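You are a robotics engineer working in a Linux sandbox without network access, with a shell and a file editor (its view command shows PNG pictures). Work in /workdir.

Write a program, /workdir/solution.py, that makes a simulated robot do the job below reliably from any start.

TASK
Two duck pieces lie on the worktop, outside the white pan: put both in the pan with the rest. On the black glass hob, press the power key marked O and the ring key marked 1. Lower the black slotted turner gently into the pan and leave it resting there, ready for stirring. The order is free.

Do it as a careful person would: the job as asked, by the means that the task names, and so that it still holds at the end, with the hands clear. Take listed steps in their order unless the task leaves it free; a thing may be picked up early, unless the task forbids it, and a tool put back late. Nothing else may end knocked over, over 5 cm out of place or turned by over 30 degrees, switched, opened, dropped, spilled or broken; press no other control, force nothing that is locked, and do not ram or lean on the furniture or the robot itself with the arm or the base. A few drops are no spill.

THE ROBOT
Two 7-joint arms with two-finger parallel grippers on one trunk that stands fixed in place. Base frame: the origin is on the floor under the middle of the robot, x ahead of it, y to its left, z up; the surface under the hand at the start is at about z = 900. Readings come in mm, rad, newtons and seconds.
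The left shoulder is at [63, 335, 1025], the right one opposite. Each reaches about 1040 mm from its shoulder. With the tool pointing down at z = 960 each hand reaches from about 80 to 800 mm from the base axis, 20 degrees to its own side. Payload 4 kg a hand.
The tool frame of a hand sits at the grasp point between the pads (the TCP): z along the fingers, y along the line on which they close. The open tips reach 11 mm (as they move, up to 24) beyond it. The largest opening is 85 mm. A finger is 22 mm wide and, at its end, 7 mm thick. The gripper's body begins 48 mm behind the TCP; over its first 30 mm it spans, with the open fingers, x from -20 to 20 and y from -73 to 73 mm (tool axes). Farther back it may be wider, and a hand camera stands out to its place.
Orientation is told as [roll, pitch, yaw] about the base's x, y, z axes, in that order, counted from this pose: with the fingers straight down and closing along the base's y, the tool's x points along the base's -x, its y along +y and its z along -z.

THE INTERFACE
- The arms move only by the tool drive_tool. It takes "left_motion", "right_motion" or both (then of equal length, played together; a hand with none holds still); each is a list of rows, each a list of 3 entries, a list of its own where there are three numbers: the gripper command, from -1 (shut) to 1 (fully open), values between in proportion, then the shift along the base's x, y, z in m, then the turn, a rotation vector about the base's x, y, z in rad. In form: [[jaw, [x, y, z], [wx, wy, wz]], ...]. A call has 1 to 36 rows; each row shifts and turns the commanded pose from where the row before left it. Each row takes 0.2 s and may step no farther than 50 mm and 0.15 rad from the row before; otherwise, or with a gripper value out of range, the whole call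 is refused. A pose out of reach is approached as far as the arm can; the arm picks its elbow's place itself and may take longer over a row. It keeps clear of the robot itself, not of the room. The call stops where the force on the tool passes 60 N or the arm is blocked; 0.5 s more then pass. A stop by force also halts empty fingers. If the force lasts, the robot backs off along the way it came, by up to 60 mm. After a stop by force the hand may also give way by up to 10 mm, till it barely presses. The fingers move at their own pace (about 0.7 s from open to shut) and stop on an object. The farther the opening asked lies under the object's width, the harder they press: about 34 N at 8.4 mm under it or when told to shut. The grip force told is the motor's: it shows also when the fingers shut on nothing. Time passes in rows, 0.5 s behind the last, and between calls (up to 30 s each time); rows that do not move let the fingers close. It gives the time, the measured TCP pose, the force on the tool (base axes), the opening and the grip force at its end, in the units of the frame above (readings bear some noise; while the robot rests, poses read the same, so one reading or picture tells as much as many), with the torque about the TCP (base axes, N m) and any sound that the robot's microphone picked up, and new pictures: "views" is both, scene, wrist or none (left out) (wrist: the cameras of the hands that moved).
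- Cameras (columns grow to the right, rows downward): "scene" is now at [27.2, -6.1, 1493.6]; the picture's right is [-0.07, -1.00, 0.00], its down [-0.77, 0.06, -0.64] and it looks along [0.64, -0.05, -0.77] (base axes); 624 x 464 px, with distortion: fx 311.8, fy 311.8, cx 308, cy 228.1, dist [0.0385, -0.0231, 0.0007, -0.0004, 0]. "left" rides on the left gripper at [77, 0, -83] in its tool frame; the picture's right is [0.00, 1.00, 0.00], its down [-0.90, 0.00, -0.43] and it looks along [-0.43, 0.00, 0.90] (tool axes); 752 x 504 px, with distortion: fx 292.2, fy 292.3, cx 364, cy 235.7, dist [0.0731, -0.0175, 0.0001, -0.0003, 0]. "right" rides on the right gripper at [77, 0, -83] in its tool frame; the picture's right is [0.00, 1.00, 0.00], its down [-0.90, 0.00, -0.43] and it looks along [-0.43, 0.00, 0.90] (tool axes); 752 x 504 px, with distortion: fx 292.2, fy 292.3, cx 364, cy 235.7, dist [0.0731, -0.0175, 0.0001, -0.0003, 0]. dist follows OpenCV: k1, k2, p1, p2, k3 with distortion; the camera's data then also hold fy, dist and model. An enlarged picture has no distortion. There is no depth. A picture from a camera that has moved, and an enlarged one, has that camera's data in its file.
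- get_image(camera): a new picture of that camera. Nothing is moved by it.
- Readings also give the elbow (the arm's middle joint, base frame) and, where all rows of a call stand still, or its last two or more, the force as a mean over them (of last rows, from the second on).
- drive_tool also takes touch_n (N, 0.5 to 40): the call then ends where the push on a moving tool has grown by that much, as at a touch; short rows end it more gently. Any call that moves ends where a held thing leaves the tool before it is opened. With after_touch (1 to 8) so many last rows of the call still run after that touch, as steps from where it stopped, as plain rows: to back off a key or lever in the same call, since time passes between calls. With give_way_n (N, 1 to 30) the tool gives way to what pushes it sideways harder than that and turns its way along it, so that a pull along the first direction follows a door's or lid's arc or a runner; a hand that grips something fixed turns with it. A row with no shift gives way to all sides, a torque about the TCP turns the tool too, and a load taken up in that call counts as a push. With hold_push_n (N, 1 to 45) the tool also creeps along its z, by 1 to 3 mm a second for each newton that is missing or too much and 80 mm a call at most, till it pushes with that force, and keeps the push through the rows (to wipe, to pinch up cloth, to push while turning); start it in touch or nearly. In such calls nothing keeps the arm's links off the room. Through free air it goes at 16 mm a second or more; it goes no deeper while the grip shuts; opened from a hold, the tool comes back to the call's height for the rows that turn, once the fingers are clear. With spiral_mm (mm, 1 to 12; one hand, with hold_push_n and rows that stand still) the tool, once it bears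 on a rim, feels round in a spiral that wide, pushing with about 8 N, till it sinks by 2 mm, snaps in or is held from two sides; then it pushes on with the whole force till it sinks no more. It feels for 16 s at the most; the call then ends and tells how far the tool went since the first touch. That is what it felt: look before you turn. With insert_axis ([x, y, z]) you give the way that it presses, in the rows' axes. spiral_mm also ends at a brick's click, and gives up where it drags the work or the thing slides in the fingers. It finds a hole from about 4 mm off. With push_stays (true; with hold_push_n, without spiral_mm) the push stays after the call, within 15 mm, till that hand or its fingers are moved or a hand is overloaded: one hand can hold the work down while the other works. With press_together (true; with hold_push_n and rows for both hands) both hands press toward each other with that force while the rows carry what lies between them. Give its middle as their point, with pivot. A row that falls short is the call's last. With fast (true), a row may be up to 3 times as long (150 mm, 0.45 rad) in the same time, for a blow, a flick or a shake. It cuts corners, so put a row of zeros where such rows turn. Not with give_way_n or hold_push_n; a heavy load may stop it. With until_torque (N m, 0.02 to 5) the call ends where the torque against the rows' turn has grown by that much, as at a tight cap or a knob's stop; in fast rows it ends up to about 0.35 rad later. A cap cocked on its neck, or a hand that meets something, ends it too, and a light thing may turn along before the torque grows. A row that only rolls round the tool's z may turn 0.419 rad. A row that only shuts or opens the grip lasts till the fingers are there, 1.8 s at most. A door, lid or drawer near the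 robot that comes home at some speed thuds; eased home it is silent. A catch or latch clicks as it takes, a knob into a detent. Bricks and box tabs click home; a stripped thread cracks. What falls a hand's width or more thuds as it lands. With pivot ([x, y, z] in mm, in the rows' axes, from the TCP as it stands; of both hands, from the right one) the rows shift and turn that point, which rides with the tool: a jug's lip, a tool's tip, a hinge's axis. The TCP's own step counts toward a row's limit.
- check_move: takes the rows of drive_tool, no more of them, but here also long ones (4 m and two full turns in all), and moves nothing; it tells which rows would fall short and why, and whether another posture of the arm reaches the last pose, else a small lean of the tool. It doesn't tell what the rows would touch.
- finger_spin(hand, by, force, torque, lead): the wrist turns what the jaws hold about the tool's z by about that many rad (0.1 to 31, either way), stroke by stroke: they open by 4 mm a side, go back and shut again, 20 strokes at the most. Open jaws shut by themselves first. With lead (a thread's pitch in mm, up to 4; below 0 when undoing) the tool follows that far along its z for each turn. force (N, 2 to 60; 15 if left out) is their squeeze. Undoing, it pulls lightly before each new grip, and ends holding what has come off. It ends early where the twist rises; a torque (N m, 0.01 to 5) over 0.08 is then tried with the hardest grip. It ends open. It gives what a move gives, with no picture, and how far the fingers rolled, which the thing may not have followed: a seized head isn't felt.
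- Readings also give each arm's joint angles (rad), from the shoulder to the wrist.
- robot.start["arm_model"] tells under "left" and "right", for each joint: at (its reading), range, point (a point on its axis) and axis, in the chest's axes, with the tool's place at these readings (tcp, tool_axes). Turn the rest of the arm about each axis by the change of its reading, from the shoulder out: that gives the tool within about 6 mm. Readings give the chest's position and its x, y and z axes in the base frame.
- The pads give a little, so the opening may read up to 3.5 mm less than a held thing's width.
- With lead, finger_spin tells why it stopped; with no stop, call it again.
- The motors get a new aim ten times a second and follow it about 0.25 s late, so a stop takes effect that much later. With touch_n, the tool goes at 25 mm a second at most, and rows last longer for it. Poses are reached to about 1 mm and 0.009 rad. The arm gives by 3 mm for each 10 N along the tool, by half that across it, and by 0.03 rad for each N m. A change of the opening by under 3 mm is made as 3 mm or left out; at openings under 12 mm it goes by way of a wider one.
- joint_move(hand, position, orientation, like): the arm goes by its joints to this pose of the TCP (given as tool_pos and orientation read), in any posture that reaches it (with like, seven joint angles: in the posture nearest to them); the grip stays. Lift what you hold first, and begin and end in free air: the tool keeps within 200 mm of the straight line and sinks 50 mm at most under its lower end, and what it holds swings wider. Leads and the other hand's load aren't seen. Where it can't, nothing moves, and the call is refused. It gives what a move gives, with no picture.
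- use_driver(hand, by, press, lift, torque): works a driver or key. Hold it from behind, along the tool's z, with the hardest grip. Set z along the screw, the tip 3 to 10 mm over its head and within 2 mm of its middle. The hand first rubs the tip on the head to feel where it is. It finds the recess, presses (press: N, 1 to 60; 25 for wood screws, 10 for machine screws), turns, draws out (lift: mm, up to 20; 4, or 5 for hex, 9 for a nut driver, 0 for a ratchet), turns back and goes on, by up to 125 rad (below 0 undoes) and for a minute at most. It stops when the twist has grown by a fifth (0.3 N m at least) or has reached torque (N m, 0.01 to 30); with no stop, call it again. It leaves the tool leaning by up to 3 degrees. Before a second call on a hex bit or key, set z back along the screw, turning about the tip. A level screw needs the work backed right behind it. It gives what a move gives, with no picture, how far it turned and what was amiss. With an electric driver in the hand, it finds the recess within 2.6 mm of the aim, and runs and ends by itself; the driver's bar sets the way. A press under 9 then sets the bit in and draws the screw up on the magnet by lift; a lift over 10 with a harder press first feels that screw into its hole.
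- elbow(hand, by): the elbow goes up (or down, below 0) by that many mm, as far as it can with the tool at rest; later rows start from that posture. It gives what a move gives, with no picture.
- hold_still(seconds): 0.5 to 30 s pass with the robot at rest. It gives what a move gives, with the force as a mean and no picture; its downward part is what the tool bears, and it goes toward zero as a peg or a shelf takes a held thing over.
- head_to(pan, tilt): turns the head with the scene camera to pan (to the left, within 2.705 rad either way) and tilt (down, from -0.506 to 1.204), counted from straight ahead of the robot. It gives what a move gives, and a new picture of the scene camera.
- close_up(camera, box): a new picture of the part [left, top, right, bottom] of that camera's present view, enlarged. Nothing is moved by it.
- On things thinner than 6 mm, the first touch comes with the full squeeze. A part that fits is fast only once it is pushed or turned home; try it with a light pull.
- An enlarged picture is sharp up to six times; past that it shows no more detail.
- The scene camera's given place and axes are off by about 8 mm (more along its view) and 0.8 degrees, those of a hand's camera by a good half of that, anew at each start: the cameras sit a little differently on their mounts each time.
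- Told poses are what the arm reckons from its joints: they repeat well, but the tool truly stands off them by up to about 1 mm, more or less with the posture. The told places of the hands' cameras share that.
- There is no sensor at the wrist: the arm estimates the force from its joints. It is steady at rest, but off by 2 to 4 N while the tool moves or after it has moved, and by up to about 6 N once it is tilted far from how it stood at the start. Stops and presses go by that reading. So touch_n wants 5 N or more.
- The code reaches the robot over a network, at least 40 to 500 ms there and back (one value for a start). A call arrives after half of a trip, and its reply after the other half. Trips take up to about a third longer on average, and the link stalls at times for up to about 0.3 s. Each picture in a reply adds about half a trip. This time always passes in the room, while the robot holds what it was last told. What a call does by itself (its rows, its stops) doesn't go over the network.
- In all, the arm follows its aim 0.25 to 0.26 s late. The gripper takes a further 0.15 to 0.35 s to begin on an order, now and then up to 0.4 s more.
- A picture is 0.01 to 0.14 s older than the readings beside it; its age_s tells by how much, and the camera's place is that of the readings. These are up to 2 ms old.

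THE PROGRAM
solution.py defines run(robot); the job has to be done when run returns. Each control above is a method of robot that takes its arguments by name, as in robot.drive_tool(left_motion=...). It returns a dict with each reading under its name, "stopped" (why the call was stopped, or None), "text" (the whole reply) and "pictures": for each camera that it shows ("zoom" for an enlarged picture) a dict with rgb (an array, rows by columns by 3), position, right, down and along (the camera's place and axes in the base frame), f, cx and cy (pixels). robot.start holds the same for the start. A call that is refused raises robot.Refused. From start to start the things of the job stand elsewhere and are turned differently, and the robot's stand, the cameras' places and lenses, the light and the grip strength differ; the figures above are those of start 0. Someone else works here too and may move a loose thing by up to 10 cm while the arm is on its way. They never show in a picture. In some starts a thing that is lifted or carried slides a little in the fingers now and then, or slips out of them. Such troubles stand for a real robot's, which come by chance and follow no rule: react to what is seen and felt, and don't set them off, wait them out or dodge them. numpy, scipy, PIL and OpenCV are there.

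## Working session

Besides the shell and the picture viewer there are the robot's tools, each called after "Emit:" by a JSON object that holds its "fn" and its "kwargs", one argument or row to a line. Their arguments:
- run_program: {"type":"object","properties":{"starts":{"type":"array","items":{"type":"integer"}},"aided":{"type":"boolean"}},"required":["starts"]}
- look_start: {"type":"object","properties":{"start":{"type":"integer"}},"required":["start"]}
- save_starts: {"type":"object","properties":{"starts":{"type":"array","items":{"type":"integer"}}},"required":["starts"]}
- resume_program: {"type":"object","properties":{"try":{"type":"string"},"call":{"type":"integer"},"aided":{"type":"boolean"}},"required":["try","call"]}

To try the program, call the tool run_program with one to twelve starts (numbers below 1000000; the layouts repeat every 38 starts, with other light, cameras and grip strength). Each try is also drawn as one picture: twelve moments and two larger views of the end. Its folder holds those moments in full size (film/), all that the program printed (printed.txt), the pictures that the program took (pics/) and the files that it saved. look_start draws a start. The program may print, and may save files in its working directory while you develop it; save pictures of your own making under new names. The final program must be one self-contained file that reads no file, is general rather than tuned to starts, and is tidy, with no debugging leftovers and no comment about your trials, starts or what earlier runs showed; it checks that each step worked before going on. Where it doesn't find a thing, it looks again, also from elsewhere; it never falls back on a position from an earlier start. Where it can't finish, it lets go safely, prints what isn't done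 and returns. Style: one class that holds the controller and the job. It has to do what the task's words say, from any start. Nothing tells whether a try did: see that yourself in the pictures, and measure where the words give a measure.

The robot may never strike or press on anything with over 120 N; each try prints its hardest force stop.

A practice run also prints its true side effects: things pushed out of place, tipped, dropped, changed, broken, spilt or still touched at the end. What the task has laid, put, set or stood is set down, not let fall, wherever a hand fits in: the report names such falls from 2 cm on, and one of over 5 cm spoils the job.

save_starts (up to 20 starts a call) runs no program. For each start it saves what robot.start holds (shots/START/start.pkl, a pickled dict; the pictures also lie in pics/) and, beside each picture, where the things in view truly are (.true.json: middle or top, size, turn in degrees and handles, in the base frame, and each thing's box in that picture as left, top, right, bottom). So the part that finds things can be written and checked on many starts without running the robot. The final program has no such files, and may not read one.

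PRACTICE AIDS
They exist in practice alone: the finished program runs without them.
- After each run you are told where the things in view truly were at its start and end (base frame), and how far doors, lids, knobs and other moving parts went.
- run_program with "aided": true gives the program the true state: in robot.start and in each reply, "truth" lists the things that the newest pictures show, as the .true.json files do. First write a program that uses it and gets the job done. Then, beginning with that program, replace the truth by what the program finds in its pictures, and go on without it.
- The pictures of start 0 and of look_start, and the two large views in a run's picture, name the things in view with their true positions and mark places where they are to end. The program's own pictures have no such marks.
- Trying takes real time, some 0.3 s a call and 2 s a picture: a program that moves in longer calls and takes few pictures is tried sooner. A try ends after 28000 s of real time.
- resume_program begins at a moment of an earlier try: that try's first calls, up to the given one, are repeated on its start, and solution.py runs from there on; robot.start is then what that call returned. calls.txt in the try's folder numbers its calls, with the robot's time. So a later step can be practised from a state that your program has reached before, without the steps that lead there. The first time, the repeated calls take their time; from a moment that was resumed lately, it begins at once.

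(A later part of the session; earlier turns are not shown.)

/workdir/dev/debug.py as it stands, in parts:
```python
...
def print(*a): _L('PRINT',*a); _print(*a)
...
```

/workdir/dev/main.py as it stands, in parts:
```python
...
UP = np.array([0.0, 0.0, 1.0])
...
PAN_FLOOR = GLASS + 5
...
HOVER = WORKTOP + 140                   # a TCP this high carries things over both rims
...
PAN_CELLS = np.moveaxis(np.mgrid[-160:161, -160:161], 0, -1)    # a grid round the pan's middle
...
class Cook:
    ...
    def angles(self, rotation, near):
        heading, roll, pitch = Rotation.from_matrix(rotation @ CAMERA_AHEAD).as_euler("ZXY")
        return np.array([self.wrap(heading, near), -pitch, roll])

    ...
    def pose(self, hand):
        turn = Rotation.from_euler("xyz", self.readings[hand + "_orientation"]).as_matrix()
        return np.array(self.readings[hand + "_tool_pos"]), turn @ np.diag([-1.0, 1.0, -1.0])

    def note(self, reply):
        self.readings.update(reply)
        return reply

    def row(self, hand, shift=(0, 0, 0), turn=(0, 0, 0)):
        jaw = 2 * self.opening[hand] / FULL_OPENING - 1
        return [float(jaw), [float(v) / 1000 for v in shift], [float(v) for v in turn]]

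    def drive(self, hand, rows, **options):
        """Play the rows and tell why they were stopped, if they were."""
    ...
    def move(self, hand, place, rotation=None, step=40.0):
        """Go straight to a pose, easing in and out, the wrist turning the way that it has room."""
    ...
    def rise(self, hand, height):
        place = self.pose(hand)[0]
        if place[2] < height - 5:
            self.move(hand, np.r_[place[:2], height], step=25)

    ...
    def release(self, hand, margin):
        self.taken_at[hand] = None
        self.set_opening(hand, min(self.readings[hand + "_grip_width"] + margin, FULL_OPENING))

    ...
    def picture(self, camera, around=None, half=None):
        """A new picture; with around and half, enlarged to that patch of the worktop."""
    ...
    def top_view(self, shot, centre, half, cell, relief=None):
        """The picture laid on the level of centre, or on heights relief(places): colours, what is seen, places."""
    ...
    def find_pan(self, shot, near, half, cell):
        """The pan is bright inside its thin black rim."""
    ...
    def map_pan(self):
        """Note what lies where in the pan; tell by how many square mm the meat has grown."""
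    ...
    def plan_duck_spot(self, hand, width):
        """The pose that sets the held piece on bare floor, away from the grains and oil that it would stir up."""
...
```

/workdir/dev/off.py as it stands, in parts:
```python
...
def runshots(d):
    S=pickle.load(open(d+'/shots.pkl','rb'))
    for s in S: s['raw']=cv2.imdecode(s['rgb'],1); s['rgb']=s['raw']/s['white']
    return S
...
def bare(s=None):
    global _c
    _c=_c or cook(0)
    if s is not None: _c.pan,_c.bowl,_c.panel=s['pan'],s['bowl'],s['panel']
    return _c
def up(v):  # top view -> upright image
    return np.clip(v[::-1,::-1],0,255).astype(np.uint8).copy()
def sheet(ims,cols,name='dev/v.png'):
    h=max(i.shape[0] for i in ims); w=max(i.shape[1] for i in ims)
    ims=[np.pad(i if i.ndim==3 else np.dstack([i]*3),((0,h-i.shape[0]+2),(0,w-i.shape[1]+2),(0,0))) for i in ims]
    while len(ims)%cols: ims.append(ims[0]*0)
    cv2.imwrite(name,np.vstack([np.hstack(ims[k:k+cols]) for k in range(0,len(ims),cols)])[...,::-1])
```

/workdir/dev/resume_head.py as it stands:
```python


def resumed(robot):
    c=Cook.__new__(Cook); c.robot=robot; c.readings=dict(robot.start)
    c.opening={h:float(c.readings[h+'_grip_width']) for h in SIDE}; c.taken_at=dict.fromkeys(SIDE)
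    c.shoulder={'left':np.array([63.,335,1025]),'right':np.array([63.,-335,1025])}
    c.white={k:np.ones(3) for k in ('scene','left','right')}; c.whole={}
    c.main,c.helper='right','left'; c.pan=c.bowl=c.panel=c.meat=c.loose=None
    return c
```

Emit:
{"fn": "resume_program", "kwargs": {
  "try": "019_start105",
  "call": 63,
  "aided": true
}}

```text
start 105: the program crashed; ended at 133 s after 1 calls; force stops 0; side effects: duck is still touched; duck is still touched; picture: runs/020_start105/film.png
truly, at the start (base frame, mm): duck piece middle [283.0, 111.0, 914.0], turned 101.0 degrees; shallow casserole pan middle [785.0, -158.0, 934.0], turned -90.0 degrees; duck piece middle [286.0, -57.0, 912.0], turned -156.0 degrees; hob power key middle [524.0, -40.0, 905.0], slid to -0.0 (shut 0.0, open 2.0); left zone key middle [524.0, -190.0, 905.0], slid to -0.0 (shut 0.0, open 2.0); slotted turner middle [687.0, 186.0, 916.0], turned 5.0 degrees; plus key middle [524.0, -125.0, 905.0], slid to -0.0 (shut 0.0, open 2.0); middle zone key middle [524.0, -245.0, 905.0], slid to -0.0 (shut 0.0, open 2.0); minus key middle [524.0, -85.0, 905.0], slid to -0.0 (shut 0.0, open 2.0); right zone key middle [524.0, -300.0, 905.0], slid to -0.0 (shut 0.0, open 2.0); duck piece middle [680.0, -184.0, 921.0], turned -90.0 degrees; duck piece middle [684.0, -94.0, 924.0], turned -90.0 degrees; duck piece middle [695.0, -238.0, 921.0], turned -90.0 degrees; duck piece middle [701.0, -155.0, 919.0], turned -90.0 degrees; duck piece middle [705.0, -201.0, 923.0], turned -90.0 degrees; duck piece middle [706.0, -91.0, 920.0], turned -90.0 degrees
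truly, at the end (base frame, mm): duck piece middle [806.0, -200.0, 940.0], turned 51.0 degrees; shallow casserole pan middle [785.0, -158.0, 934.0], turned -90.0 degrees; duck piece middle [763.0, -190.0, 922.0], turned 94.0 degrees; hob power key middle [524.0, -40.0, 905.0], slid to -0.0 (shut 0.0, open 2.0); left zone key middle [524.0, -190.0, 905.0], slid to -0.0 (shut 0.0, open 2.0); slotted turner middle [687.0, 186.0, 916.0], turned 5.0 degrees; duck piece middle [823.0, -215.0, 923.0], turned -90.0 degrees; duck piece middle [777.0, -218.0, 918.0], turned -90.0 degrees; duck piece middle [797.0, -157.0, 918.0], turned -90.0 degrees; duck piece middle [807.0, -248.0, 919.0], turned -90.0 degrees; duck piece middle [849.0, -219.0, 922.0], turned -90.0 degrees; duck piece middle [775.0, -247.0, 925.0], turned -90.0 degrees; duck piece middle [839.0, -148.0, 921.0], turned -90.0 degrees; duck piece middle [819.0, -263.0, 924.0], turned -90.0 degrees; duck piece middle [867.0, -168.0, 920.0], turned -90.0 degrees; duck piece middle [743.0, -242.0, 922.0], turned -90.0 degrees
truly, parts that move: hob power key slides from 0 (shut) to 2 (open) mm: -0 at the start, -0 to -0 on the way, -0 at the end; left zone key slides from 0 (shut) to 2 (open) mm: -0 at the start, -0 to -0 on the way, -0 at the end; plus key slides from 0 (shut) to 2 (open) mm: -0 at the start, -0 to -0 on the way, -0 at the end; middle zone key slides from 0 (shut) to 2 (open) mm: -0 at the start, -0 to -0 on the way, -0 at the end; minus key slides from 0 (shut) to 2 (open) mm: -0 at the start, -0 to -0 on the way, -0 at the end; right zone key slides from 0 (shut) to 2 (open) mm: -0 at the start, -0 to -0 on the way, -0 at the end; kettle switch turns from 0 (shut) to 14 (open) degrees: 0 at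 the start, 0 to 0 on the way, 0 at the end; kettle lid turns from 0 (shut) to 82 (open) degrees: -0 at the start, -0 to -0 on the way, -0 at the end
Traceback (most recent call last):
  File "solution.py", line 970, in run
    show('after lower')
    ~~~~^^^^^^^^^^^^^^^
  File "solution.py", line 969, in show
    print(tag,p.round(0),np.degrees(c.angles(R,0)).round(0),'w',r[h+'_grip_width'],'g',r[h+'_gripper_force'],'F',r[h+'_ft_force'],d)
                                                                ~^^^^^^^^^^^^^^^^^
KeyError: 'right_grip_width'
```

```bash
cd /workdir && sed -i "s/'w',r\[h+'_grip_width'\],'g',r\[h+'_gripper_force'\],'F',r\[h+'_ft_force'\],d)/'w',c.readings[h+'_grip_width'],'g',c.readings[h+'_gripper_force'],'F',c.readings[h+'_ft_force'],d)/" solution.py && tail -12 solution.py
```

```text
def run(robot):
    c=resumed(robot); h='right'
    def show(tag):
        r=c.note(robot.get_image(camera=h))
        p,R=c.pose(h)
        d=[(t['centre'],t['yaw'],t['tilt'],t['foot_top_z']) for t in r.get('truth',[]) if t['name']=='duck piece' and t['size'] in ([36,30,29],[31,39,25])]
        print(tag,p.round(0),np.degrees(c.angles(R,0)).round(0),'w',c.readings[h+'_grip_width'],'g',c.readings[h+'_gripper_force'],'F',c.readings[h+'_ft_force'],d)
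    show('after lower')
    c.release(h,10); show('released')
    for i in range(6):
        c.drive(h,[c.row(h,UP*7.5)]*2); show('up%d'%i)
```

Emit:
{"fn": "resume_program", "kwargs": {
  "try": "019_start105",
  "call": 63,
  "aided": true
}}

```text
start 105: the program ran to its end; ended at 144 s after 15 calls; force stops 0; side effects: none; picture: runs/021_start105/film.png
truly, at the start (base frame, mm): duck piece middle [283.0, 111.0, 914.0], turned 101.0 degrees; shallow casserole pan middle [785.0, -158.0, 934.0], turned -90.0 degrees; duck piece middle [286.0, -57.0, 912.0], turned -156.0 degrees; hob power key middle [524.0, -40.0, 905.0], slid to -0.0 (shut 0.0, open 2.0); left zone key middle [524.0, -190.0, 905.0], slid to -0.0 (shut 0.0, open 2.0); slotted turner middle [687.0, 186.0, 916.0], turned 5.0 degrees; plus key middle [524.0, -125.0, 905.0], slid to -0.0 (shut 0.0, open 2.0); middle zone key middle [524.0, -245.0, 905.0], slid to -0.0 (shut 0.0, open 2.0); minus key middle [524.0, -85.0, 905.0], slid to -0.0 (shut 0.0, open 2.0); right zone key middle [524.0, -300.0, 905.0], slid to -0.0 (shut 0.0, open 2.0); duck piece middle [680.0, -184.0, 921.0], turned -90.0 degrees; duck piece middle [684.0, -94.0, 924.0], turned -90.0 degrees; duck piece middle [695.0, -238.0, 921.0], turned -90.0 degrees; duck piece middle [701.0, -155.0, 919.0], turned -90.0 degrees; duck piece middle [705.0, -201.0, 923.0], turned -90.0 degrees; duck piece middle [706.0, -91.0, 920.0], turned -90.0 degrees
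truly, at the end (base frame, mm): duck piece middle [815.0, -197.0, 926.0], turned 49.0 degrees; shallow casserole pan middle [785.0, -158.0, 934.0], turned -90.0 degrees; duck piece middle [763.0, -190.0, 922.0], turned 94.0 degrees; hob power key middle [524.0, -40.0, 905.0], slid to -0.0 (shut 0.0, open 2.0); left zone key middle [524.0, -190.0, 905.0], slid to -0.0 (shut 0.0, open 2.0); slotted turner middle [687.0, 186.0, 916.0], turned 5.0 degrees; duck piece middle [823.0, -220.0, 923.0], turned -87.0 degrees; duck piece middle [777.0, -218.0, 918.0], turned -90.0 degrees; duck piece middle [797.0, -157.0, 918.0], turned -90.0 degrees; duck piece middle [775.0, -247.0, 925.0], turned -90.0 degrees; duck piece middle [808.0, -248.0, 919.0], turned -90.0 degrees; duck piece middle [849.0, -219.0, 922.0], turned -90.0 degrees; duck piece middle [839.0, -148.0, 921.0], turned -90.0 degrees; duck piece middle [819.0, -263.0, 924.0], turned -90.0 degrees; duck piece middle [867.0, -168.0, 920.0], turned -90.0 degrees; duck piece middle [789.0, -272.0, 924.0], turned -90.0 degrees
truly, parts that move: hob power key slides from 0 (shut) to 2 (open) mm: -0 at the start, -0 to -0 on the way, -0 at the end; left zone key slides from 0 (shut) to 2 (open) mm: -0 at the start, -0 to -0 on the way, -0 at the end; plus key slides from 0 (shut) to 2 (open) mm: -0 at the start, -0 to -0 on the way, -0 at the end; middle zone key slides from 0 (shut) to 2 (open) mm: -0 at the start, -0 to -0 on the way, -0 at the end; minus key slides from 0 (shut) to 2 (open) mm: -0 at the start, -0 to -0 on the way, -0 at the end; right zone key slides from 0 (shut) to 2 (open) mm: -0 at the start, -0 to -0 on the way, -0 at the end
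after lower [ 801. -196.  950.] [14. 20.  0.] w 20.0 g 6.7 F [0.5, -1.6, 1.4] [([806.0, -200.0, 940.0], 51.0, 23, [917.0, 962.0]), ([763.0, -190.0, 922.0], 94.0, 0, [910.0, 935.0])]
released [ 800. -197.  950.] [14. 20.  0.] w 30.4 g 0.1 F [0.6, -0.6, 0.0] [([815.0, -197.0, 927.0], 49.0, 11, [909.0, 945.0]), ([763.0, -190.0, 922.0], 94.0, 0, [910.0, 935.0])]
up0 [ 800. -197.  965.] [14. 20.  0.] w 30.4 g 0.1 F [0.9, -0.4, -2.0] [([815.0, -197.0, 927.0], 49.0, 11, [909.0, 945.0]), ([763.0, -190.0, 922.0], 94.0, 0, [910.0, 935.0])]
up1 [ 800. -196.  980.] [14. 20.  0.] w 30.4 g 0.2 F [0.3, -2.1, -1.5] [([815.0, -197.0, 926.0], 49.0, 11, [909.0, 944.0]), ([763.0, -190.0, 922.0], 94.0, 0, [910.0, 935.0])]
up2 [ 800. -196.  995.] [14. 20.  0.] w 30.4 g 0.1 F [1.3, -0.8, -1.6] [([815.0, -197.0, 926.0], 49.0, 10, [909.0, 944.0]), ([763.0, -190.0, 922.0], 94.0, 0, [910.0, 935.0])]
up3 [ 800. -197. 1009.] [14. 20.  0.] w 30.4 g 0.1 F [-0.1, 0.0, -1.3] [([815.0, -197.0, 926.0], 49.0, 10, [909.0, 944.0]), ([763.0, -190.0, 922.0], 94.0, 0, [910.0, 935.0])]
up4 [ 800. -197. 1024.] [14. 20.  0.] w 30.4 g 0.1 F [0.4, -0.5, -2.2] [([815.0, -197.0, 926.0], 49.0, 10, [909.0, 944.0]), ([763.0, -190.0, 922.0], 94.0, 0, [910.0, 935.0])]
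up5 [ 800. -196. 1039.] [14. 20.  0.] w 30.4 g 0.1 F [0.6, -0.4, 0.7] [([815.0, -197.0, 926.0], 49.0, 10, [909.0, 944.0]), ([763.0, -190.0, 922.0], 94.0, 0, [910.0, 935.0])]
```

```bash
cd /workdir && cat dev/main.py dev/resume_head.py > solution.py && cat >> solution.py <<'E'

def run(robot):
    c=resumed(robot); h='right'
    def show(tag):
        r=c.note(robot.get_image(camera=h))
        p,R=c.pose(h)
        d=[(t['centre'],t['yaw'],t['tilt'],t['foot_top_z']) for t in r.get('truth',[]) if t['name']=='duck piece' and t['size'] in ([36,30,29],[31,39,25])]
        print(tag,p.round(0),np.degrees(c.angles(R,0)).round(0),'w',c.readings[h+'_grip_width'],'g',c.readings[h+'_gripper_force'],'F',c.readings[h+'_ft_force'],d)
    print(robot.start['text'][:600])
    show('at resume')
    for i in range(4):
        c.drive(h,[c.row(h,UP*7.5)]*2); show('up%d'%i)
E
```

```text
(no output)
```

Emit:
{"fn": "resume_program", "kwargs": {
  "try": "019_start105",
  "call": 64,
  "aided": true
}}

```text
start 105: the program ran to its end; ended at 140 s after 9 calls; force stops 0; side effects: duck piece was let fall 5 cm into its place; picture: runs/022_start105/film.png
truly, at the start (base frame, mm): duck piece middle [283.0, 111.0, 914.0], turned 101.0 degrees; shallow casserole pan middle [785.0, -158.0, 934.0], turned -90.0 degrees; duck piece middle [286.0, -57.0, 912.0], turned -156.0 degrees; hob power key middle [524.0, -40.0, 905.0], slid to -0.0 (shut 0.0, open 2.0); left zone key middle [524.0, -190.0, 905.0], slid to -0.0 (shut 0.0, open 2.0); slotted turner middle [687.0, 186.0, 916.0], turned 5.0 degrees; plus key middle [524.0, -125.0, 905.0], slid to -0.0 (shut 0.0, open 2.0); middle zone key middle [524.0, -245.0, 905.0], slid to -0.0 (shut 0.0,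 open 2.0); minus key middle [524.0, -85.0, 905.0], slid to -0.0 (shut 0.0, open 2.0); right zone key middle [524.0, -300.0, 905.0], slid to -0.0 (shut 0.0, open 2.0); duck piece middle [680.0, -184.0, 921.0], turned -90.0 degrees; duck piece middle [684.0, -94.0, 924.0], turned -90.0 degrees; duck piece middle [695.0, -238.0, 921.0], turned -90.0 degrees; duck piece middle [701.0, -155.0, 919.0], turned -90.0 degrees; duck piece middle [705.0, -201.0, 923.0], turned -90.0 degrees; duck piece middle [706.0, -91.0, 920.0], turned -90.0 degrees
truly, at the end (base frame, mm): duck piece middle [867.0, -216.0, 919.0], turned 139.0 degrees; shallow casserole pan middle [785.0, -158.0, 934.0], turned -90.0 degrees; duck piece middle [763.0, -190.0, 922.0], turned 94.0 degrees; hob power key middle [524.0, -40.0, 905.0], slid to -0.0 (shut 0.0, open 2.0); left zone key middle [524.0, -190.0, 905.0], slid to -0.0 (shut 0.0, open 2.0); slotted turner middle [687.0, 186.0, 916.0], turned 5.0 degrees; duck piece middle [823.0, -221.0, 923.0], turned -89.0 degrees; duck piece middle [777.0, -218.0, 918.0], turned -90.0 degrees; duck piece middle [797.0, -157.0, 918.0], turned -90.0 degrees; duck piece middle [775.0, -247.0, 925.0], turned -90.0 degrees; duck piece middle [807.0, -248.0, 919.0], turned -90.0 degrees; duck piece middle [839.0, -148.0, 921.0], turned -90.0 degrees; duck piece middle [847.0, -241.0, 922.0], turned -80.0 degrees; duck piece middle [819.0, -263.0, 924.0], turned -90.0 degrees; duck piece middle [743.0, -242.0, 922.0], turned -90.0 degrees; duck piece middle [789.0, -272.0, 924.0], turned -90.0 degrees
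truly, parts that move: hob power key slides from 0 (shut) to 2 (open) mm: -0 at the start, -0 to -0 on the way, -0 at the end; left zone key slides from 0 (shut) to 2 (open) mm: -0 at the start, -0 to -0 on the way, -0 at the end; plus key slides from 0 (shut) to 2 (open) mm: -0 at the start, -0 to -0 on the way, -0 at the end; middle zone key slides from 0 (shut) to 2 (open) mm: -0 at the start, -0 to -0 on the way, -0 at the end; minus key slides from 0 (shut) to 2 (open) mm: -0 at the start, -0 to -0 on the way, -0 at the end; right zone key slides from 0 (shut) to 2 (open) mm: -0 at the start, -0 to -0 on the way, -0 at the end
time: 134.0
left_tool_pos: [450.1, 559.9, 1159.9]
left_orientation: [0.002, 0.003, 3.14]
left_ft_force: [0.2, -1.4, -1.8]
left_mean force: [0.28, -1.41, -1.85]
left_torque: [0.2, -0.05, 0.04]
left_grip_width: 85.1
left_gripper_force: 0.0
left_joint angles: [-0.152, 0.37, 0.644, 1.089, -0.225, 1.747, 0.724]
left_elbow: [213.3, 359.9, 1416.0]
right_tool_pos: [800.6, -196.1, 949.5]
right_orientation: [0.0, 0.354, -2.904]
right_ft_force: [0.9, -1.9, 0.4]
right_mean force: [0.55, -1.81, 0.87]
right_torque: [0.25, 0.0, 0.1]
right_grip_width: 30.4
right_gripper_force: 0.1
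right_joint angles: [0.218, 
at resume [ 801. -196.  950.] [14. 20.  0.] w 30.4 g 0.1 F [0.9, -1.9, 0.4] [([869.0, -212.0, 919.0], 124.0, 112, [892.0, 945.0]), ([763.0, -190.0, 922.0], 94.0, 0, [910.0, 935.0])]
up0 [ 800. -196.  964.] [14. 20.  0.] w 30.4 g 0.1 F [1.6, -0.3, -1.3] [([867.0, -216.0, 919.0], 140.0, 89, [895.0, 942.0]), ([763.0, -190.0, 922.0], 94.0, 0, [910.0, 935.0])]
up1 [ 800. -196.  980.] [14. 20.  0.] w 30.4 g 0.1 F [-1.0, -1.4, -1.8] [([867.0, -216.0, 919.0], 139.0, 90, [895.0, 942.0]), ([763.0, -190.0, 922.0], 94.0, 0, [910.0, 935.0])]
up2 [ 800. -196.  994.] [14. 20.  0.] w 30.4 g 0.1 F [-0.6, -1.1, -0.6] [([867.0, -216.0, 919.0], 139.0, 90, [895.0, 942.0]), ([763.0, -190.0, 922.0], 94.0, 0, [910.0, 935.0])]
up3 [ 800. -197. 1008.] [14. 20.  0.] w 30.4 g 0.1 F [0.6, -0.1, -1.4] [([867.0, -216.0, 919.0], 139.0, 90, [895.0, 942.0]), ([763.0, -190.0, 922.0], 94.0, 0, [910.0, 935.0])]
```

```bash
cd /workdir && cp dev/main.py solution.py && python3 - <<'E'
import glob,re
for d in sorted(glob.glob('runs/01[678]_start*/log.txt')):
    L=open(d).read().split('\n')
    for i,l in enumerate(L):
        if 'plan_duck_spot' in l:
            m=re.search(r'\(\[(\d+),(-?\d+),(\d+)\] R\((-?\d+),(-?\d+)',l)
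            low=[]
            for k in L[i+1:i+25]:
                if 'place_duck/lower' in k:
                    low.append((re.search(r'\[[\d.]+, [-\d.]+, ([\d.]+)\]',k).group(1),re.search(r'F (\[.*?\])',k).group(1),'T' if 'touch' in k or 'push' in k else ''))
                if 'release' in k: break
            tr=[k.strip()[5:] for k in L[i+1:i+40] if 'TRUE duck' in k][:2]
            print(d[5:16],m.groups(),'dz %.0f'%(float(low[-1][0])-int(m.group(3))) if low else None,len(low),low[-1][1:] if low else '')
E
```

```text
016_start3/ ('796', '-200', '938', '43', '20') dz 2 1 ('[-0.2, -1.9, 1.7]', '')
016_start3/ ('750', '-197', '939', '-2', '15') dz 7 2 ('[0.4, 0.2, 0.9]', '')
016_start42 ('762', '-191', '939', '-2', '15') dz 11 2 ('[-0.2, 0.7, 2.1]', '')
016_start45 ('759', '-232', '939', '-5', '15') dz 8 2 ('[0.2, -0.9, 1.6]', '')
016_start45 ('799', '-241', '938', '40', '20') dz 11 2 ('[-2.3, -0.6, 1.5]', '')
016_start50 ('793', '-246', '938', '55', '25') dz 5 2 ('[-1.6, -0.4, 0.4]', '')
016_start50 ('755', '-233', '939', '-5', '15') dz 6 2 ('[-0.7, 1.4, -0.1]', '')
016_start57 ('758', '-138', '939', '2', '15') dz 8 2 ('[-1.3, -0.2, 0.8]', '')
016_start57 ('754', '-111', '938', '-13', '20') dz 20 2 ('[-0.8, -1.7, 1.1]', '')
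016_start66 ('788', '-246', '938', '40', '20') dz 6 2 ('[2.1, 1.6, 1.4]', '')
016_start66 ('748', '-242', '939', '-5', '15') dz 6 2 ('[1.8, 1.2, 1.6]', '')
016_start67 ('756', '-184', '939', '-1', '15') dz 6 2 ('[1.6, -0.8, 0.9]', '')
016_start67 ('796', '-193', '938', '-1', '20') dz 7 2 ('[1.7, 0.0, -1.3]', '')
016_start68 ('808', '-184', '938', '-2', '25') dz 6 1 ('[0.7, 0.2, 5.9]', '')
016_start68 ('803', '-189', '938', '-2', '20') dz 7 2 ('[-0.7, 0.7, 2.1]', '')
016_start72 ('764', '-187', '939', '-1', '15') dz 10 2 ('[-0.6, 0.5, 0.3]', '')
016_start72 ('805', '-201', '938', '29', '20') dz 17 2 ('[0.0, -0.4, 0.3]', '')
016_start74 ('758', '-229', '939', '-5', '15') dz 2 1 ('[-1.3, 0.4, 2.3]', '')
016_start74 ('794', '-241', '938', '55', '25') dz 8 2 ('[-1.0, 0.7, 2.4]', '')
017_start39 ('808', '-187', '938', '-2', '20') dz 11 2 ('[0.3, -0.8, 0.7]', '')
017_start39 ('854', '-195', '938', '13', '30') dz 12 2 ('[-0.2, -0.7, -0.9]', '')
017_start40 ('798', '-150', '938', '1', '25') dz 6 2 ('[-0.8, -1.0, 0.8]', '')
017_start40 ('842', '-151', '937', '46', '35') dz 4 1 ('[1.4, -1.5, 6.0]', '')
017_start42 ('753', '-198', '939', '-2', '15') dz 9 2 ('[-0.1, 0.9, 2.3]', '')
017_start42 ('796', '-198', '938', '43', '20') dz 1 1 ('[-0.6, 1.2, 2.1]', '')
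017_start43 ('808', '-185', '938', '12', '20') dz 6 2 ('[0.1, 0.6, 3.3]', '')
017_start43 ('805', '-153', '938', '-3', '25') dz 14 2 ('[-0.5, 0.8, 2.6]', '')
017_start46 ('757', '-191', '939', '-1', '15') dz 9 2 ('[0.2, -1.5, 1.8]', '')
017_start46 ('801', '-193', '938', '14', '20') dz 8 2 ('[1.1, -0.7, -0.3]', '')
017_start49 ('756', '-132', '939', '3', '15') dz 3 1 ('[0.3, 0.2, 0.7]', '')
017_start49 ('793', '-143', '938', '3', '20') dz 15 2 ('[-0.6, -0.5, 0.9]', '')
017_start51 ('759', '-186', '939', '-2', '15') dz 9 2 ('[-0.7, -2.3, 0.3]', '')
017_start51 ('739', '-161', '939', '-2', '15') dz 14 2 ('[-0.8, -4.0, -1.1]', '')
017_start54 ('751', '-246', '939', '9', '15') dz 9 2 ('[0.3, 1.1, 1.8]', '')
017_start54 ('799', '-243', '938', '9', '20') dz 15 2 ('[-0.1, 0.6, 0.7]', '')
017_start59 ('752', '-148', '939', '2', '15') dz 8 2 ('[-2.2, -1.0, 2.1]', '')
017_start59 ('744', '-118', '939', '-13', '15') dz 14 2 ('[-1.4, -0.7, 1.7]', '')
017_start63 ('757', '-239', '939', '-5', '15') dz 8 2 ('[-1.0, -3.0, 1.3]', '')
017_start63 ('755', '-208', '939', '-20', '15') dz 19 2 ('[-0.6, -0.9, 2.4]', '')
018_start38 ('803', '-181', '938', '13', '20') dz 1 1 ('[0.5, -1.1, 1.1]', '')
018_start38 ('842', '-194', '938', '-2', '30') dz 5 2 ('[0.5, -3.8, 8.1]', '')
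018_start41 ('766', '-192', '939', '-2', '15') dz 11 2 ('[0.7, -1.0, 2.2]', '')
018_start41 ('766', '-188', '939', '-2', '15') dz 10 2 ('[-0.1, 0.6, 2.7]', '')
018_start44 ('754', '-194', '939', '-2', '15') dz 8 3 ('[-0.1, 0.2, -1.9]', '')
018_start44 ('798', '-199', '938', '13', '20') dz 13 2 ('[-0.5, -1.2, -0.5]', '')
018_start47 ('763', '-181', '939', '-2', '15') dz 3 2 ('[-0.6, -1.7, 2.1]', '')
018_start47 ('797', '-203', '938', '58', '30') dz 12 2 ('[-1.3, -2.5, 1.7]', '')
018_start48 ('802', '-141', '938', '16', '25') dz 1 2 ('[0.9, -1.4, 1.4]', '')
018_start48 ('844', '-147', '938', '1', '30') dz 6 3 ('[-0.5, -1.2, 0.6]', '')
018_start52 ('756', '-138', '939', '3', '15') dz 9 2 ('[1.7, 0.7, 1.2]', '')
018_start52 ('799', '-144', '938', '48', '25') dz 6 2 ('[0.7, -0.2, 0.0]', '')
018_start53 ('753', '-234', '939', '10', '15') dz 3 2 ('[-0.6, 1.1, 3.2]', '')
018_start53 ('799', '-243', '938', '10', '20') dz 14 2 ('[-0.9, -1.4, 3.3]', '')
018_start55 ('755', '-143', '939', '2', '15') dz 9 2 ('[-0.5, 1.8, 0.8]', '')
018_start55 ('803', '-143', '938', '47', '25') dz 13 2 ('[-0.2, 1.9, 0.1]', '')
018_start56 ('807', '-201', '938', '-3', '20') dz 10 2 ('[0.4, 1.2, 1.0]', '')
018_start56 ('805', '-166', '938', '12', '20') dz 1 1 ('[0.0, 1.7, 1.9]', '')
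018_start58 ('763', '-134', '939', '17', '15') dz 5 1 ('[-2.3, -0.4, 4.1]', '')
018_start58 ('803', '-143', '938', '17', '25') dz 14 2 ('[-2.8, -0.9, 2.7]', '')
018_start60 ('756', '-235', '939', '-5', '15') dz 2 2 ('[-1.5, 1.8, 4.8]', '')
018_start60 ('795', '-249', '938', '10', '20') dz 12 2 ('[-0.1, 0.5, 2.9]', '')
018_start61 ('753', '-137', '939', '2', '15') dz 6 2 ('[-1.4, 0.5, 3.2]', '')
018_start61 ('798', '-142', '938', '18', '20') dz 14 2 ('[-0.6, -0.2, 4.0]', '')
```

```bash
cd /workdir && cat > dev/exp.py <<'E'

def run(robot):
    c=resumed(robot); h='right'
    def show(tag):
        r=c.note(robot.get_image(camera=h))
        p,R=c.pose(h)
        d=[(t['centre'],t['yaw'],t['tilt'],t['foot_top_z']) for t in r.get('truth',[]) if t['name']=='duck piece' and t['size'] in ([36,30,29],)]
        print(tag,p.round(1),'w',c.readings[h+'_grip_width'],'g',c.readings[h+'_gripper_force'],'F',c.readings[h+'_ft_force'],d)
    c.opening[h]=17.
    if LIFT: c.drive(h,[c.row(h,UP*LIFT)])
    c.release(h,10); show('released')
    c.rise(h,1010); show('up')
E
cat dev/main.py dev/resume_head.py dev/exp.py > solution.py; echo "LIFT=0" >> solution.py
```

```text
(no output)
```

Emit:
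{"fn": "resume_program", "kwargs": {
  "try": "019_start105",
  "call": 63,
  "aided": true
}}

```text
start 105: the program ran to its end; ended at 136 s after 4 calls; force stops 0; side effects: none; picture: runs/023_start105/film.png
truly, at the start (base frame, mm): duck piece middle [283.0, 111.0, 914.0], turned 101.0 degrees; shallow casserole pan middle [785.0, -158.0, 934.0], turned -90.0 degrees; duck piece middle [286.0, -57.0, 912.0], turned -156.0 degrees; hob power key middle [524.0, -40.0, 905.0], slid to -0.0 (shut 0.0, open 2.0); left zone key middle [524.0, -190.0, 905.0], slid to -0.0 (shut 0.0, open 2.0); slotted turner middle [687.0, 186.0, 916.0], turned 5.0 degrees; plus key middle [524.0, -125.0, 905.0], slid to -0.0 (shut 0.0, open 2.0); middle zone key middle [524.0, -245.0, 905.0], slid to -0.0 (shut 0.0, open 2.0); minus key middle [524.0, -85.0, 905.0], slid to -0.0 (shut 0.0, open 2.0); right zone key middle [524.0, -300.0, 905.0], slid to -0.0 (shut 0.0, open 2.0); duck piece middle [680.0, -184.0, 921.0], turned -90.0 degrees; duck piece middle [684.0, -94.0, 924.0], turned -90.0 degrees; duck piece middle [695.0, -238.0, 921.0], turned -90.0 degrees; duck piece middle [701.0, -155.0, 919.0], turned -90.0 degrees; duck piece middle [705.0, -201.0, 923.0], turned -90.0 degrees; duck piece middle [706.0, -91.0, 920.0], turned -90.0 degrees
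truly, at the end (base frame, mm): duck piece middle [815.0, -197.0, 926.0], turned 55.0 degrees; shallow casserole pan middle [785.0, -158.0, 934.0], turned -90.0 degrees; duck piece middle [763.0, -190.0, 922.0], turned 94.0 degrees; hob power key middle [524.0, -40.0, 905.0], slid to -0.0 (shut 0.0, open 2.0); left zone key middle [524.0, -190.0, 905.0], slid to -0.0 (shut 0.0, open 2.0); slotted turner middle [687.0, 186.0, 916.0], turned 5.0 degrees; duck piece middle [823.0, -221.0, 923.0], turned -88.0 degrees; duck piece middle [777.0, -218.0, 918.0], turned -90.0 degrees; duck piece middle [797.0, -157.0, 918.0], turned -90.0 degrees; duck piece middle [775.0, -247.0, 925.0], turned -90.0 degrees; duck piece middle [808.0, -248.0, 919.0], turned -90.0 degrees; duck piece middle [849.0, -219.0, 922.0], turned -90.0 degrees; duck piece middle [839.0, -148.0, 921.0], turned -90.0 degrees; duck piece middle [819.0, -263.0, 924.0], turned -90.0 degrees; duck piece middle [867.0, -168.0, 920.0], turned -90.0 degrees; duck piece middle [743.0, -242.0, 922.0], turned -90.0 degrees
truly, parts that move: hob power key slides from 0 (shut) to 2 (open) mm: -0 at the start, -0 to -0 on the way, -0 at the end; left zone key slides from 0 (shut) to 2 (open) mm: -0 at the start, -0 to -0 on the way, -0 at the end; plus key slides from 0 (shut) to 2 (open) mm: -0 at the start, -0 to -0 on the way, -0 at the end; middle zone key slides from 0 (shut) to 2 (open) mm: -0 at the start, -0 to -0 on the way, -0 at the end; minus key slides from 0 (shut) to 2 (open) mm: -0 at the start, -0 to -0 on the way, -0 at the end; right zone key slides from 0 (shut) to 2 (open) mm: -0 at the start, -0 to -0 on the way, -0 at the end
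released [ 800.5 -196.4  949.5] w 30.4 g 0.0 F [0.9, -0.9, 0.5] [([815.0, -197.0, 926.0], 55.0, 5, [909.0, 942.0])]
up [ 799.9 -196.5 1009.4] w 30.4 g 0.0 F [1.3, -1.6, -1.5] [([815.0, -197.0, 926.0], 55.0, 5, [909.0, 942.0])]
```

```bash
cd /workdir && cp dev/main.py solution.py && cat > dev/t20.py <<'E'
from off import *
ims=[]
for d in ['018_start53','018_start55','018_start44']:
    S=runshots('runs/'+d)
    ms=[s for s in S if s['caller'].startswith('look_over_pan') and not s['gripper'][3]]
    for s in ms[:2]:
        c=bare(s); c.main='right'; c.meat=None
        sc,pan,_=c.find_pan(s,c.pan,(290,290),1.5); c.pan=pan
        c.look_over_pan=lambda h:s
        c.map_pan()
        view,seen,_=c.top_view(s,np.r_[pan[:2],PAN_FLOOR+17],(160,160),1)
        v=view.copy()
        e=c.meat^ndimage.binary_erosion(c.meat); v[e]=(0,0,255)
        v[np.abs(np.linalg.norm(PAN_CELLS,axis=2)-112)<.6]=(0,255,0)
        place,R=c.plan_duck_spot('right',24)
        cell=(place+11*R[:,2]-pan)[:2]; print(d,cell.round(),np.degrees(c.angles(R,0)).round())
        v[np.abs(np.linalg.norm(PAN_CELLS-cell,axis=2)-17)<.8]=(255,0,255)
        ims+= [cv2.resize(up(v),None,fx=1.5,fy=1.5)]
    ims.append(cv2.resize(up(np.dstack([c.loose*128]*3)),None,fx=1.5,fy=1.5))
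sheet(ims[:6],3)
E
python3 dev/t20.py
```

```text
018_start53 [-28. -24.] [10. 15.  0.]
018_start53 [ 18. -36.] [10. 20.  0.]
018_start55 [-32. -38.] [ 2. 15.  0.]
018_start55 [ 16. -38.] [17. 20.  0.]
018_start44 [-31. -36.] [-2. 15. -0.]
018_start44 [ 13. -40.] [13. 20.  0.]
```

View /workdir/dev/v.png

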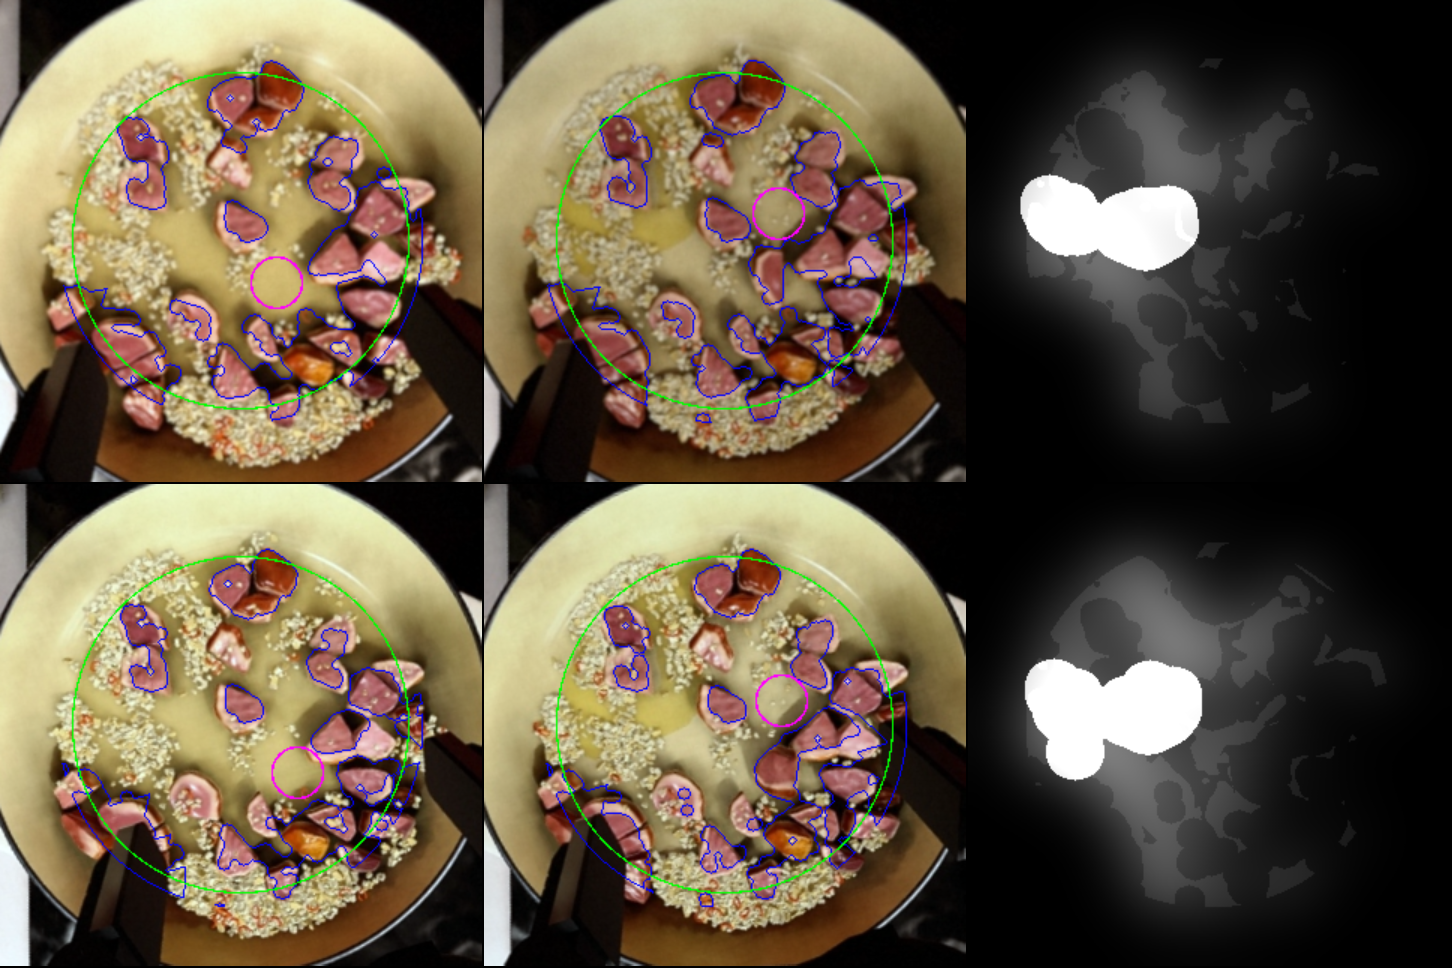

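```bash
cd /workdir && cat > dev/exp.py <<'E'

def run(robot):
    import pickle
    c=resumed(robot); h='right'; out=[]
    def show(tag):
        s=c.picture(h); r=c.readings
        p,R=c.pose(h)
        d=[(t['centre'],t['yaw'],t['tilt']) for t in r.get('truth',[]) if t['name']=='slotted turner']
        print(tag,p.round(1),np.degrees(c.angles(R,0)).round(0),'w',c.readings[h+'_grip_width'],'g',c.readings[h+'_gripper_force'],d)
        out.append(s)
    c.opening[h]=0.; c.taken_at[h]=c.pose(h)
    show('shut')
    c.move(h,np.r_[c.pose(h)[0][:2],HOVER],step=15); show('up')
    pickle.dump(out,open('out.pkl','wb'))
E
cat dev/main.py dev/resume_head.py dev/exp.py > solution.py
```

```text
(no output)
```

Emit:
{"fn": "resume_program", "kwargs": {
  "try": "019_start64",
  "call": 81,
  "aided": true
}}

```text
start 64: the program ran to its end; ended at 171 s after 3 calls; force stops 0; side effects: turner is still touched; picture: runs/024_start64/film.png
truly, at the start (base frame, mm): duck piece middle [387.0, 4.0, 914.0], turned 104.0 degrees; shallow casserole pan middle [786.0, -108.0, 934.0], turned -90.0 degrees; duck piece middle [283.0, 28.0, 912.0], turned 111.0 degrees; hob power key middle [524.0, 10.0, 905.0], slid to -0.0 (shut 0.0, open 2.0); left zone key middle [524.0, -140.0, 905.0], slid to -0.0 (shut 0.0, open 2.0); slotted turner middle [529.0, 240.0, 916.0], turned -2.0 degrees; right zone key middle [524.0, -250.0, 905.0], slid to -0.0 (shut 0.0, open 2.0); middle zone key middle [524.0, -195.0, 905.0], slid to -0.0 (shut 0.0, open 2.0); plus key middle [524.0, -75.0, 905.0], slid to -0.0 (shut 0.0, open 2.0); minus key middle [524.0, -35.0, 905.0], slid to -0.0 (shut 0.0, open 2.0); spoon rest middle [643.0, -325.0, 915.0], turned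 -89.0 degrees; duck piece middle [680.0, -133.0, 921.0], turned -90.0 degrees; duck piece middle [695.0, -188.0, 921.0], turned -90.0 degrees; duck piece middle [705.0, -151.0, 923.0], turned -90.0 degrees; duck piece middle [719.0, -205.0, 924.0], turned -90.0 degrees; duck piece middle [701.0, -104.0, 919.0], turned -90.0 degrees
truly, at the end (base frame, mm): duck piece middle [767.0, -145.0, 925.0], turned 44.0 degrees; shallow casserole pan middle [786.0, -108.0, 934.0], turned -90.0 degrees; duck piece middle [752.0, -114.0, 926.0], turned 74.0 degrees; hob power key middle [524.0, 10.0, 905.0], slid to -0.0 (shut 0.0, open 2.0); left zone key middle [524.0, -140.0, 905.0], slid to -0.0 (shut 0.0, open 2.0); slotted turner middle [454.0, 244.0, 1029.0], turned -2.0 degrees; steel mixing bowl middle [615.0, 400.0, 950.0], turned -90.0 degrees; top drawer unit drawer middle [540.0, 350.0, 777.0], slid to 0.0 (shut 0.0, open 635.0); measuring jug middle [600.0, 715.0, 972.0], turned -102.0 degrees; minus key middle [524.0, -35.0, 905.0], slid to -0.0 (shut 0.0, open 2.0); whisk middle [650.0, 570.0, 927.0], turned 178.0 degrees; plus key middle [524.0, -75.0, 905.0], slid to -0.0 (shut 0.0, open 2.0); duck piece middle [684.0, -43.0, 924.0], turned -90.0 degrees; duck piece middle [745.0, 5.0, 925.0], turned -90.0 degrees; duck piece middle [706.0, -41.0, 920.0], turned -90.0 degrees; duck piece middle [721.0, -32.0, 920.0], turned -90.0 degrees
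truly, parts that move: hob power key slides from 0 (shut) to 2 (open) mm: -0 at the start, -0 to -0 on the way, -0 at the end; left zone key slides from 0 (shut) to 2 (open) mm: -0 at the start, -0 to -0 on the way, -0 at the end; right zone key slides from 0 (shut) to 2 (open) mm: -0 at the start, -0 to -0 on the way, -0 at the end; middle zone key slides from 0 (shut) to 2 (open) mm: -0 at the start, -0 to -0 on the way, -0 at the end; plus key slides from 0 (shut) to 2 (open) mm: -0 at the start, -0 to -0 on the way, -0 at the end; minus key slides from 0 (shut) to 2 (open) mm: -0 at the start, -0 to -0 on the way, -0 at the end; kettle switch turns from 0 (shut) to 14 (open) degrees: 0 at the start, 0 to 0 on the way, 0 at the end; kettle lid turns from 0 (shut) to 82 (open) degrees: -0 at the start, -0 to -0 on the way, -0 at the end
shut [473.  243.4 926.3] [-3. 35.  0.] w 22.4 g 23.6 [([453.0, 244.0, 916.0], -2.0, 1)]
up [ 473.2  243.8 1040. ] [-2. 35.  0.] w 22.4 g 23.6 [([454.0, 244.0, 1029.0], -2.0, 1)]
```

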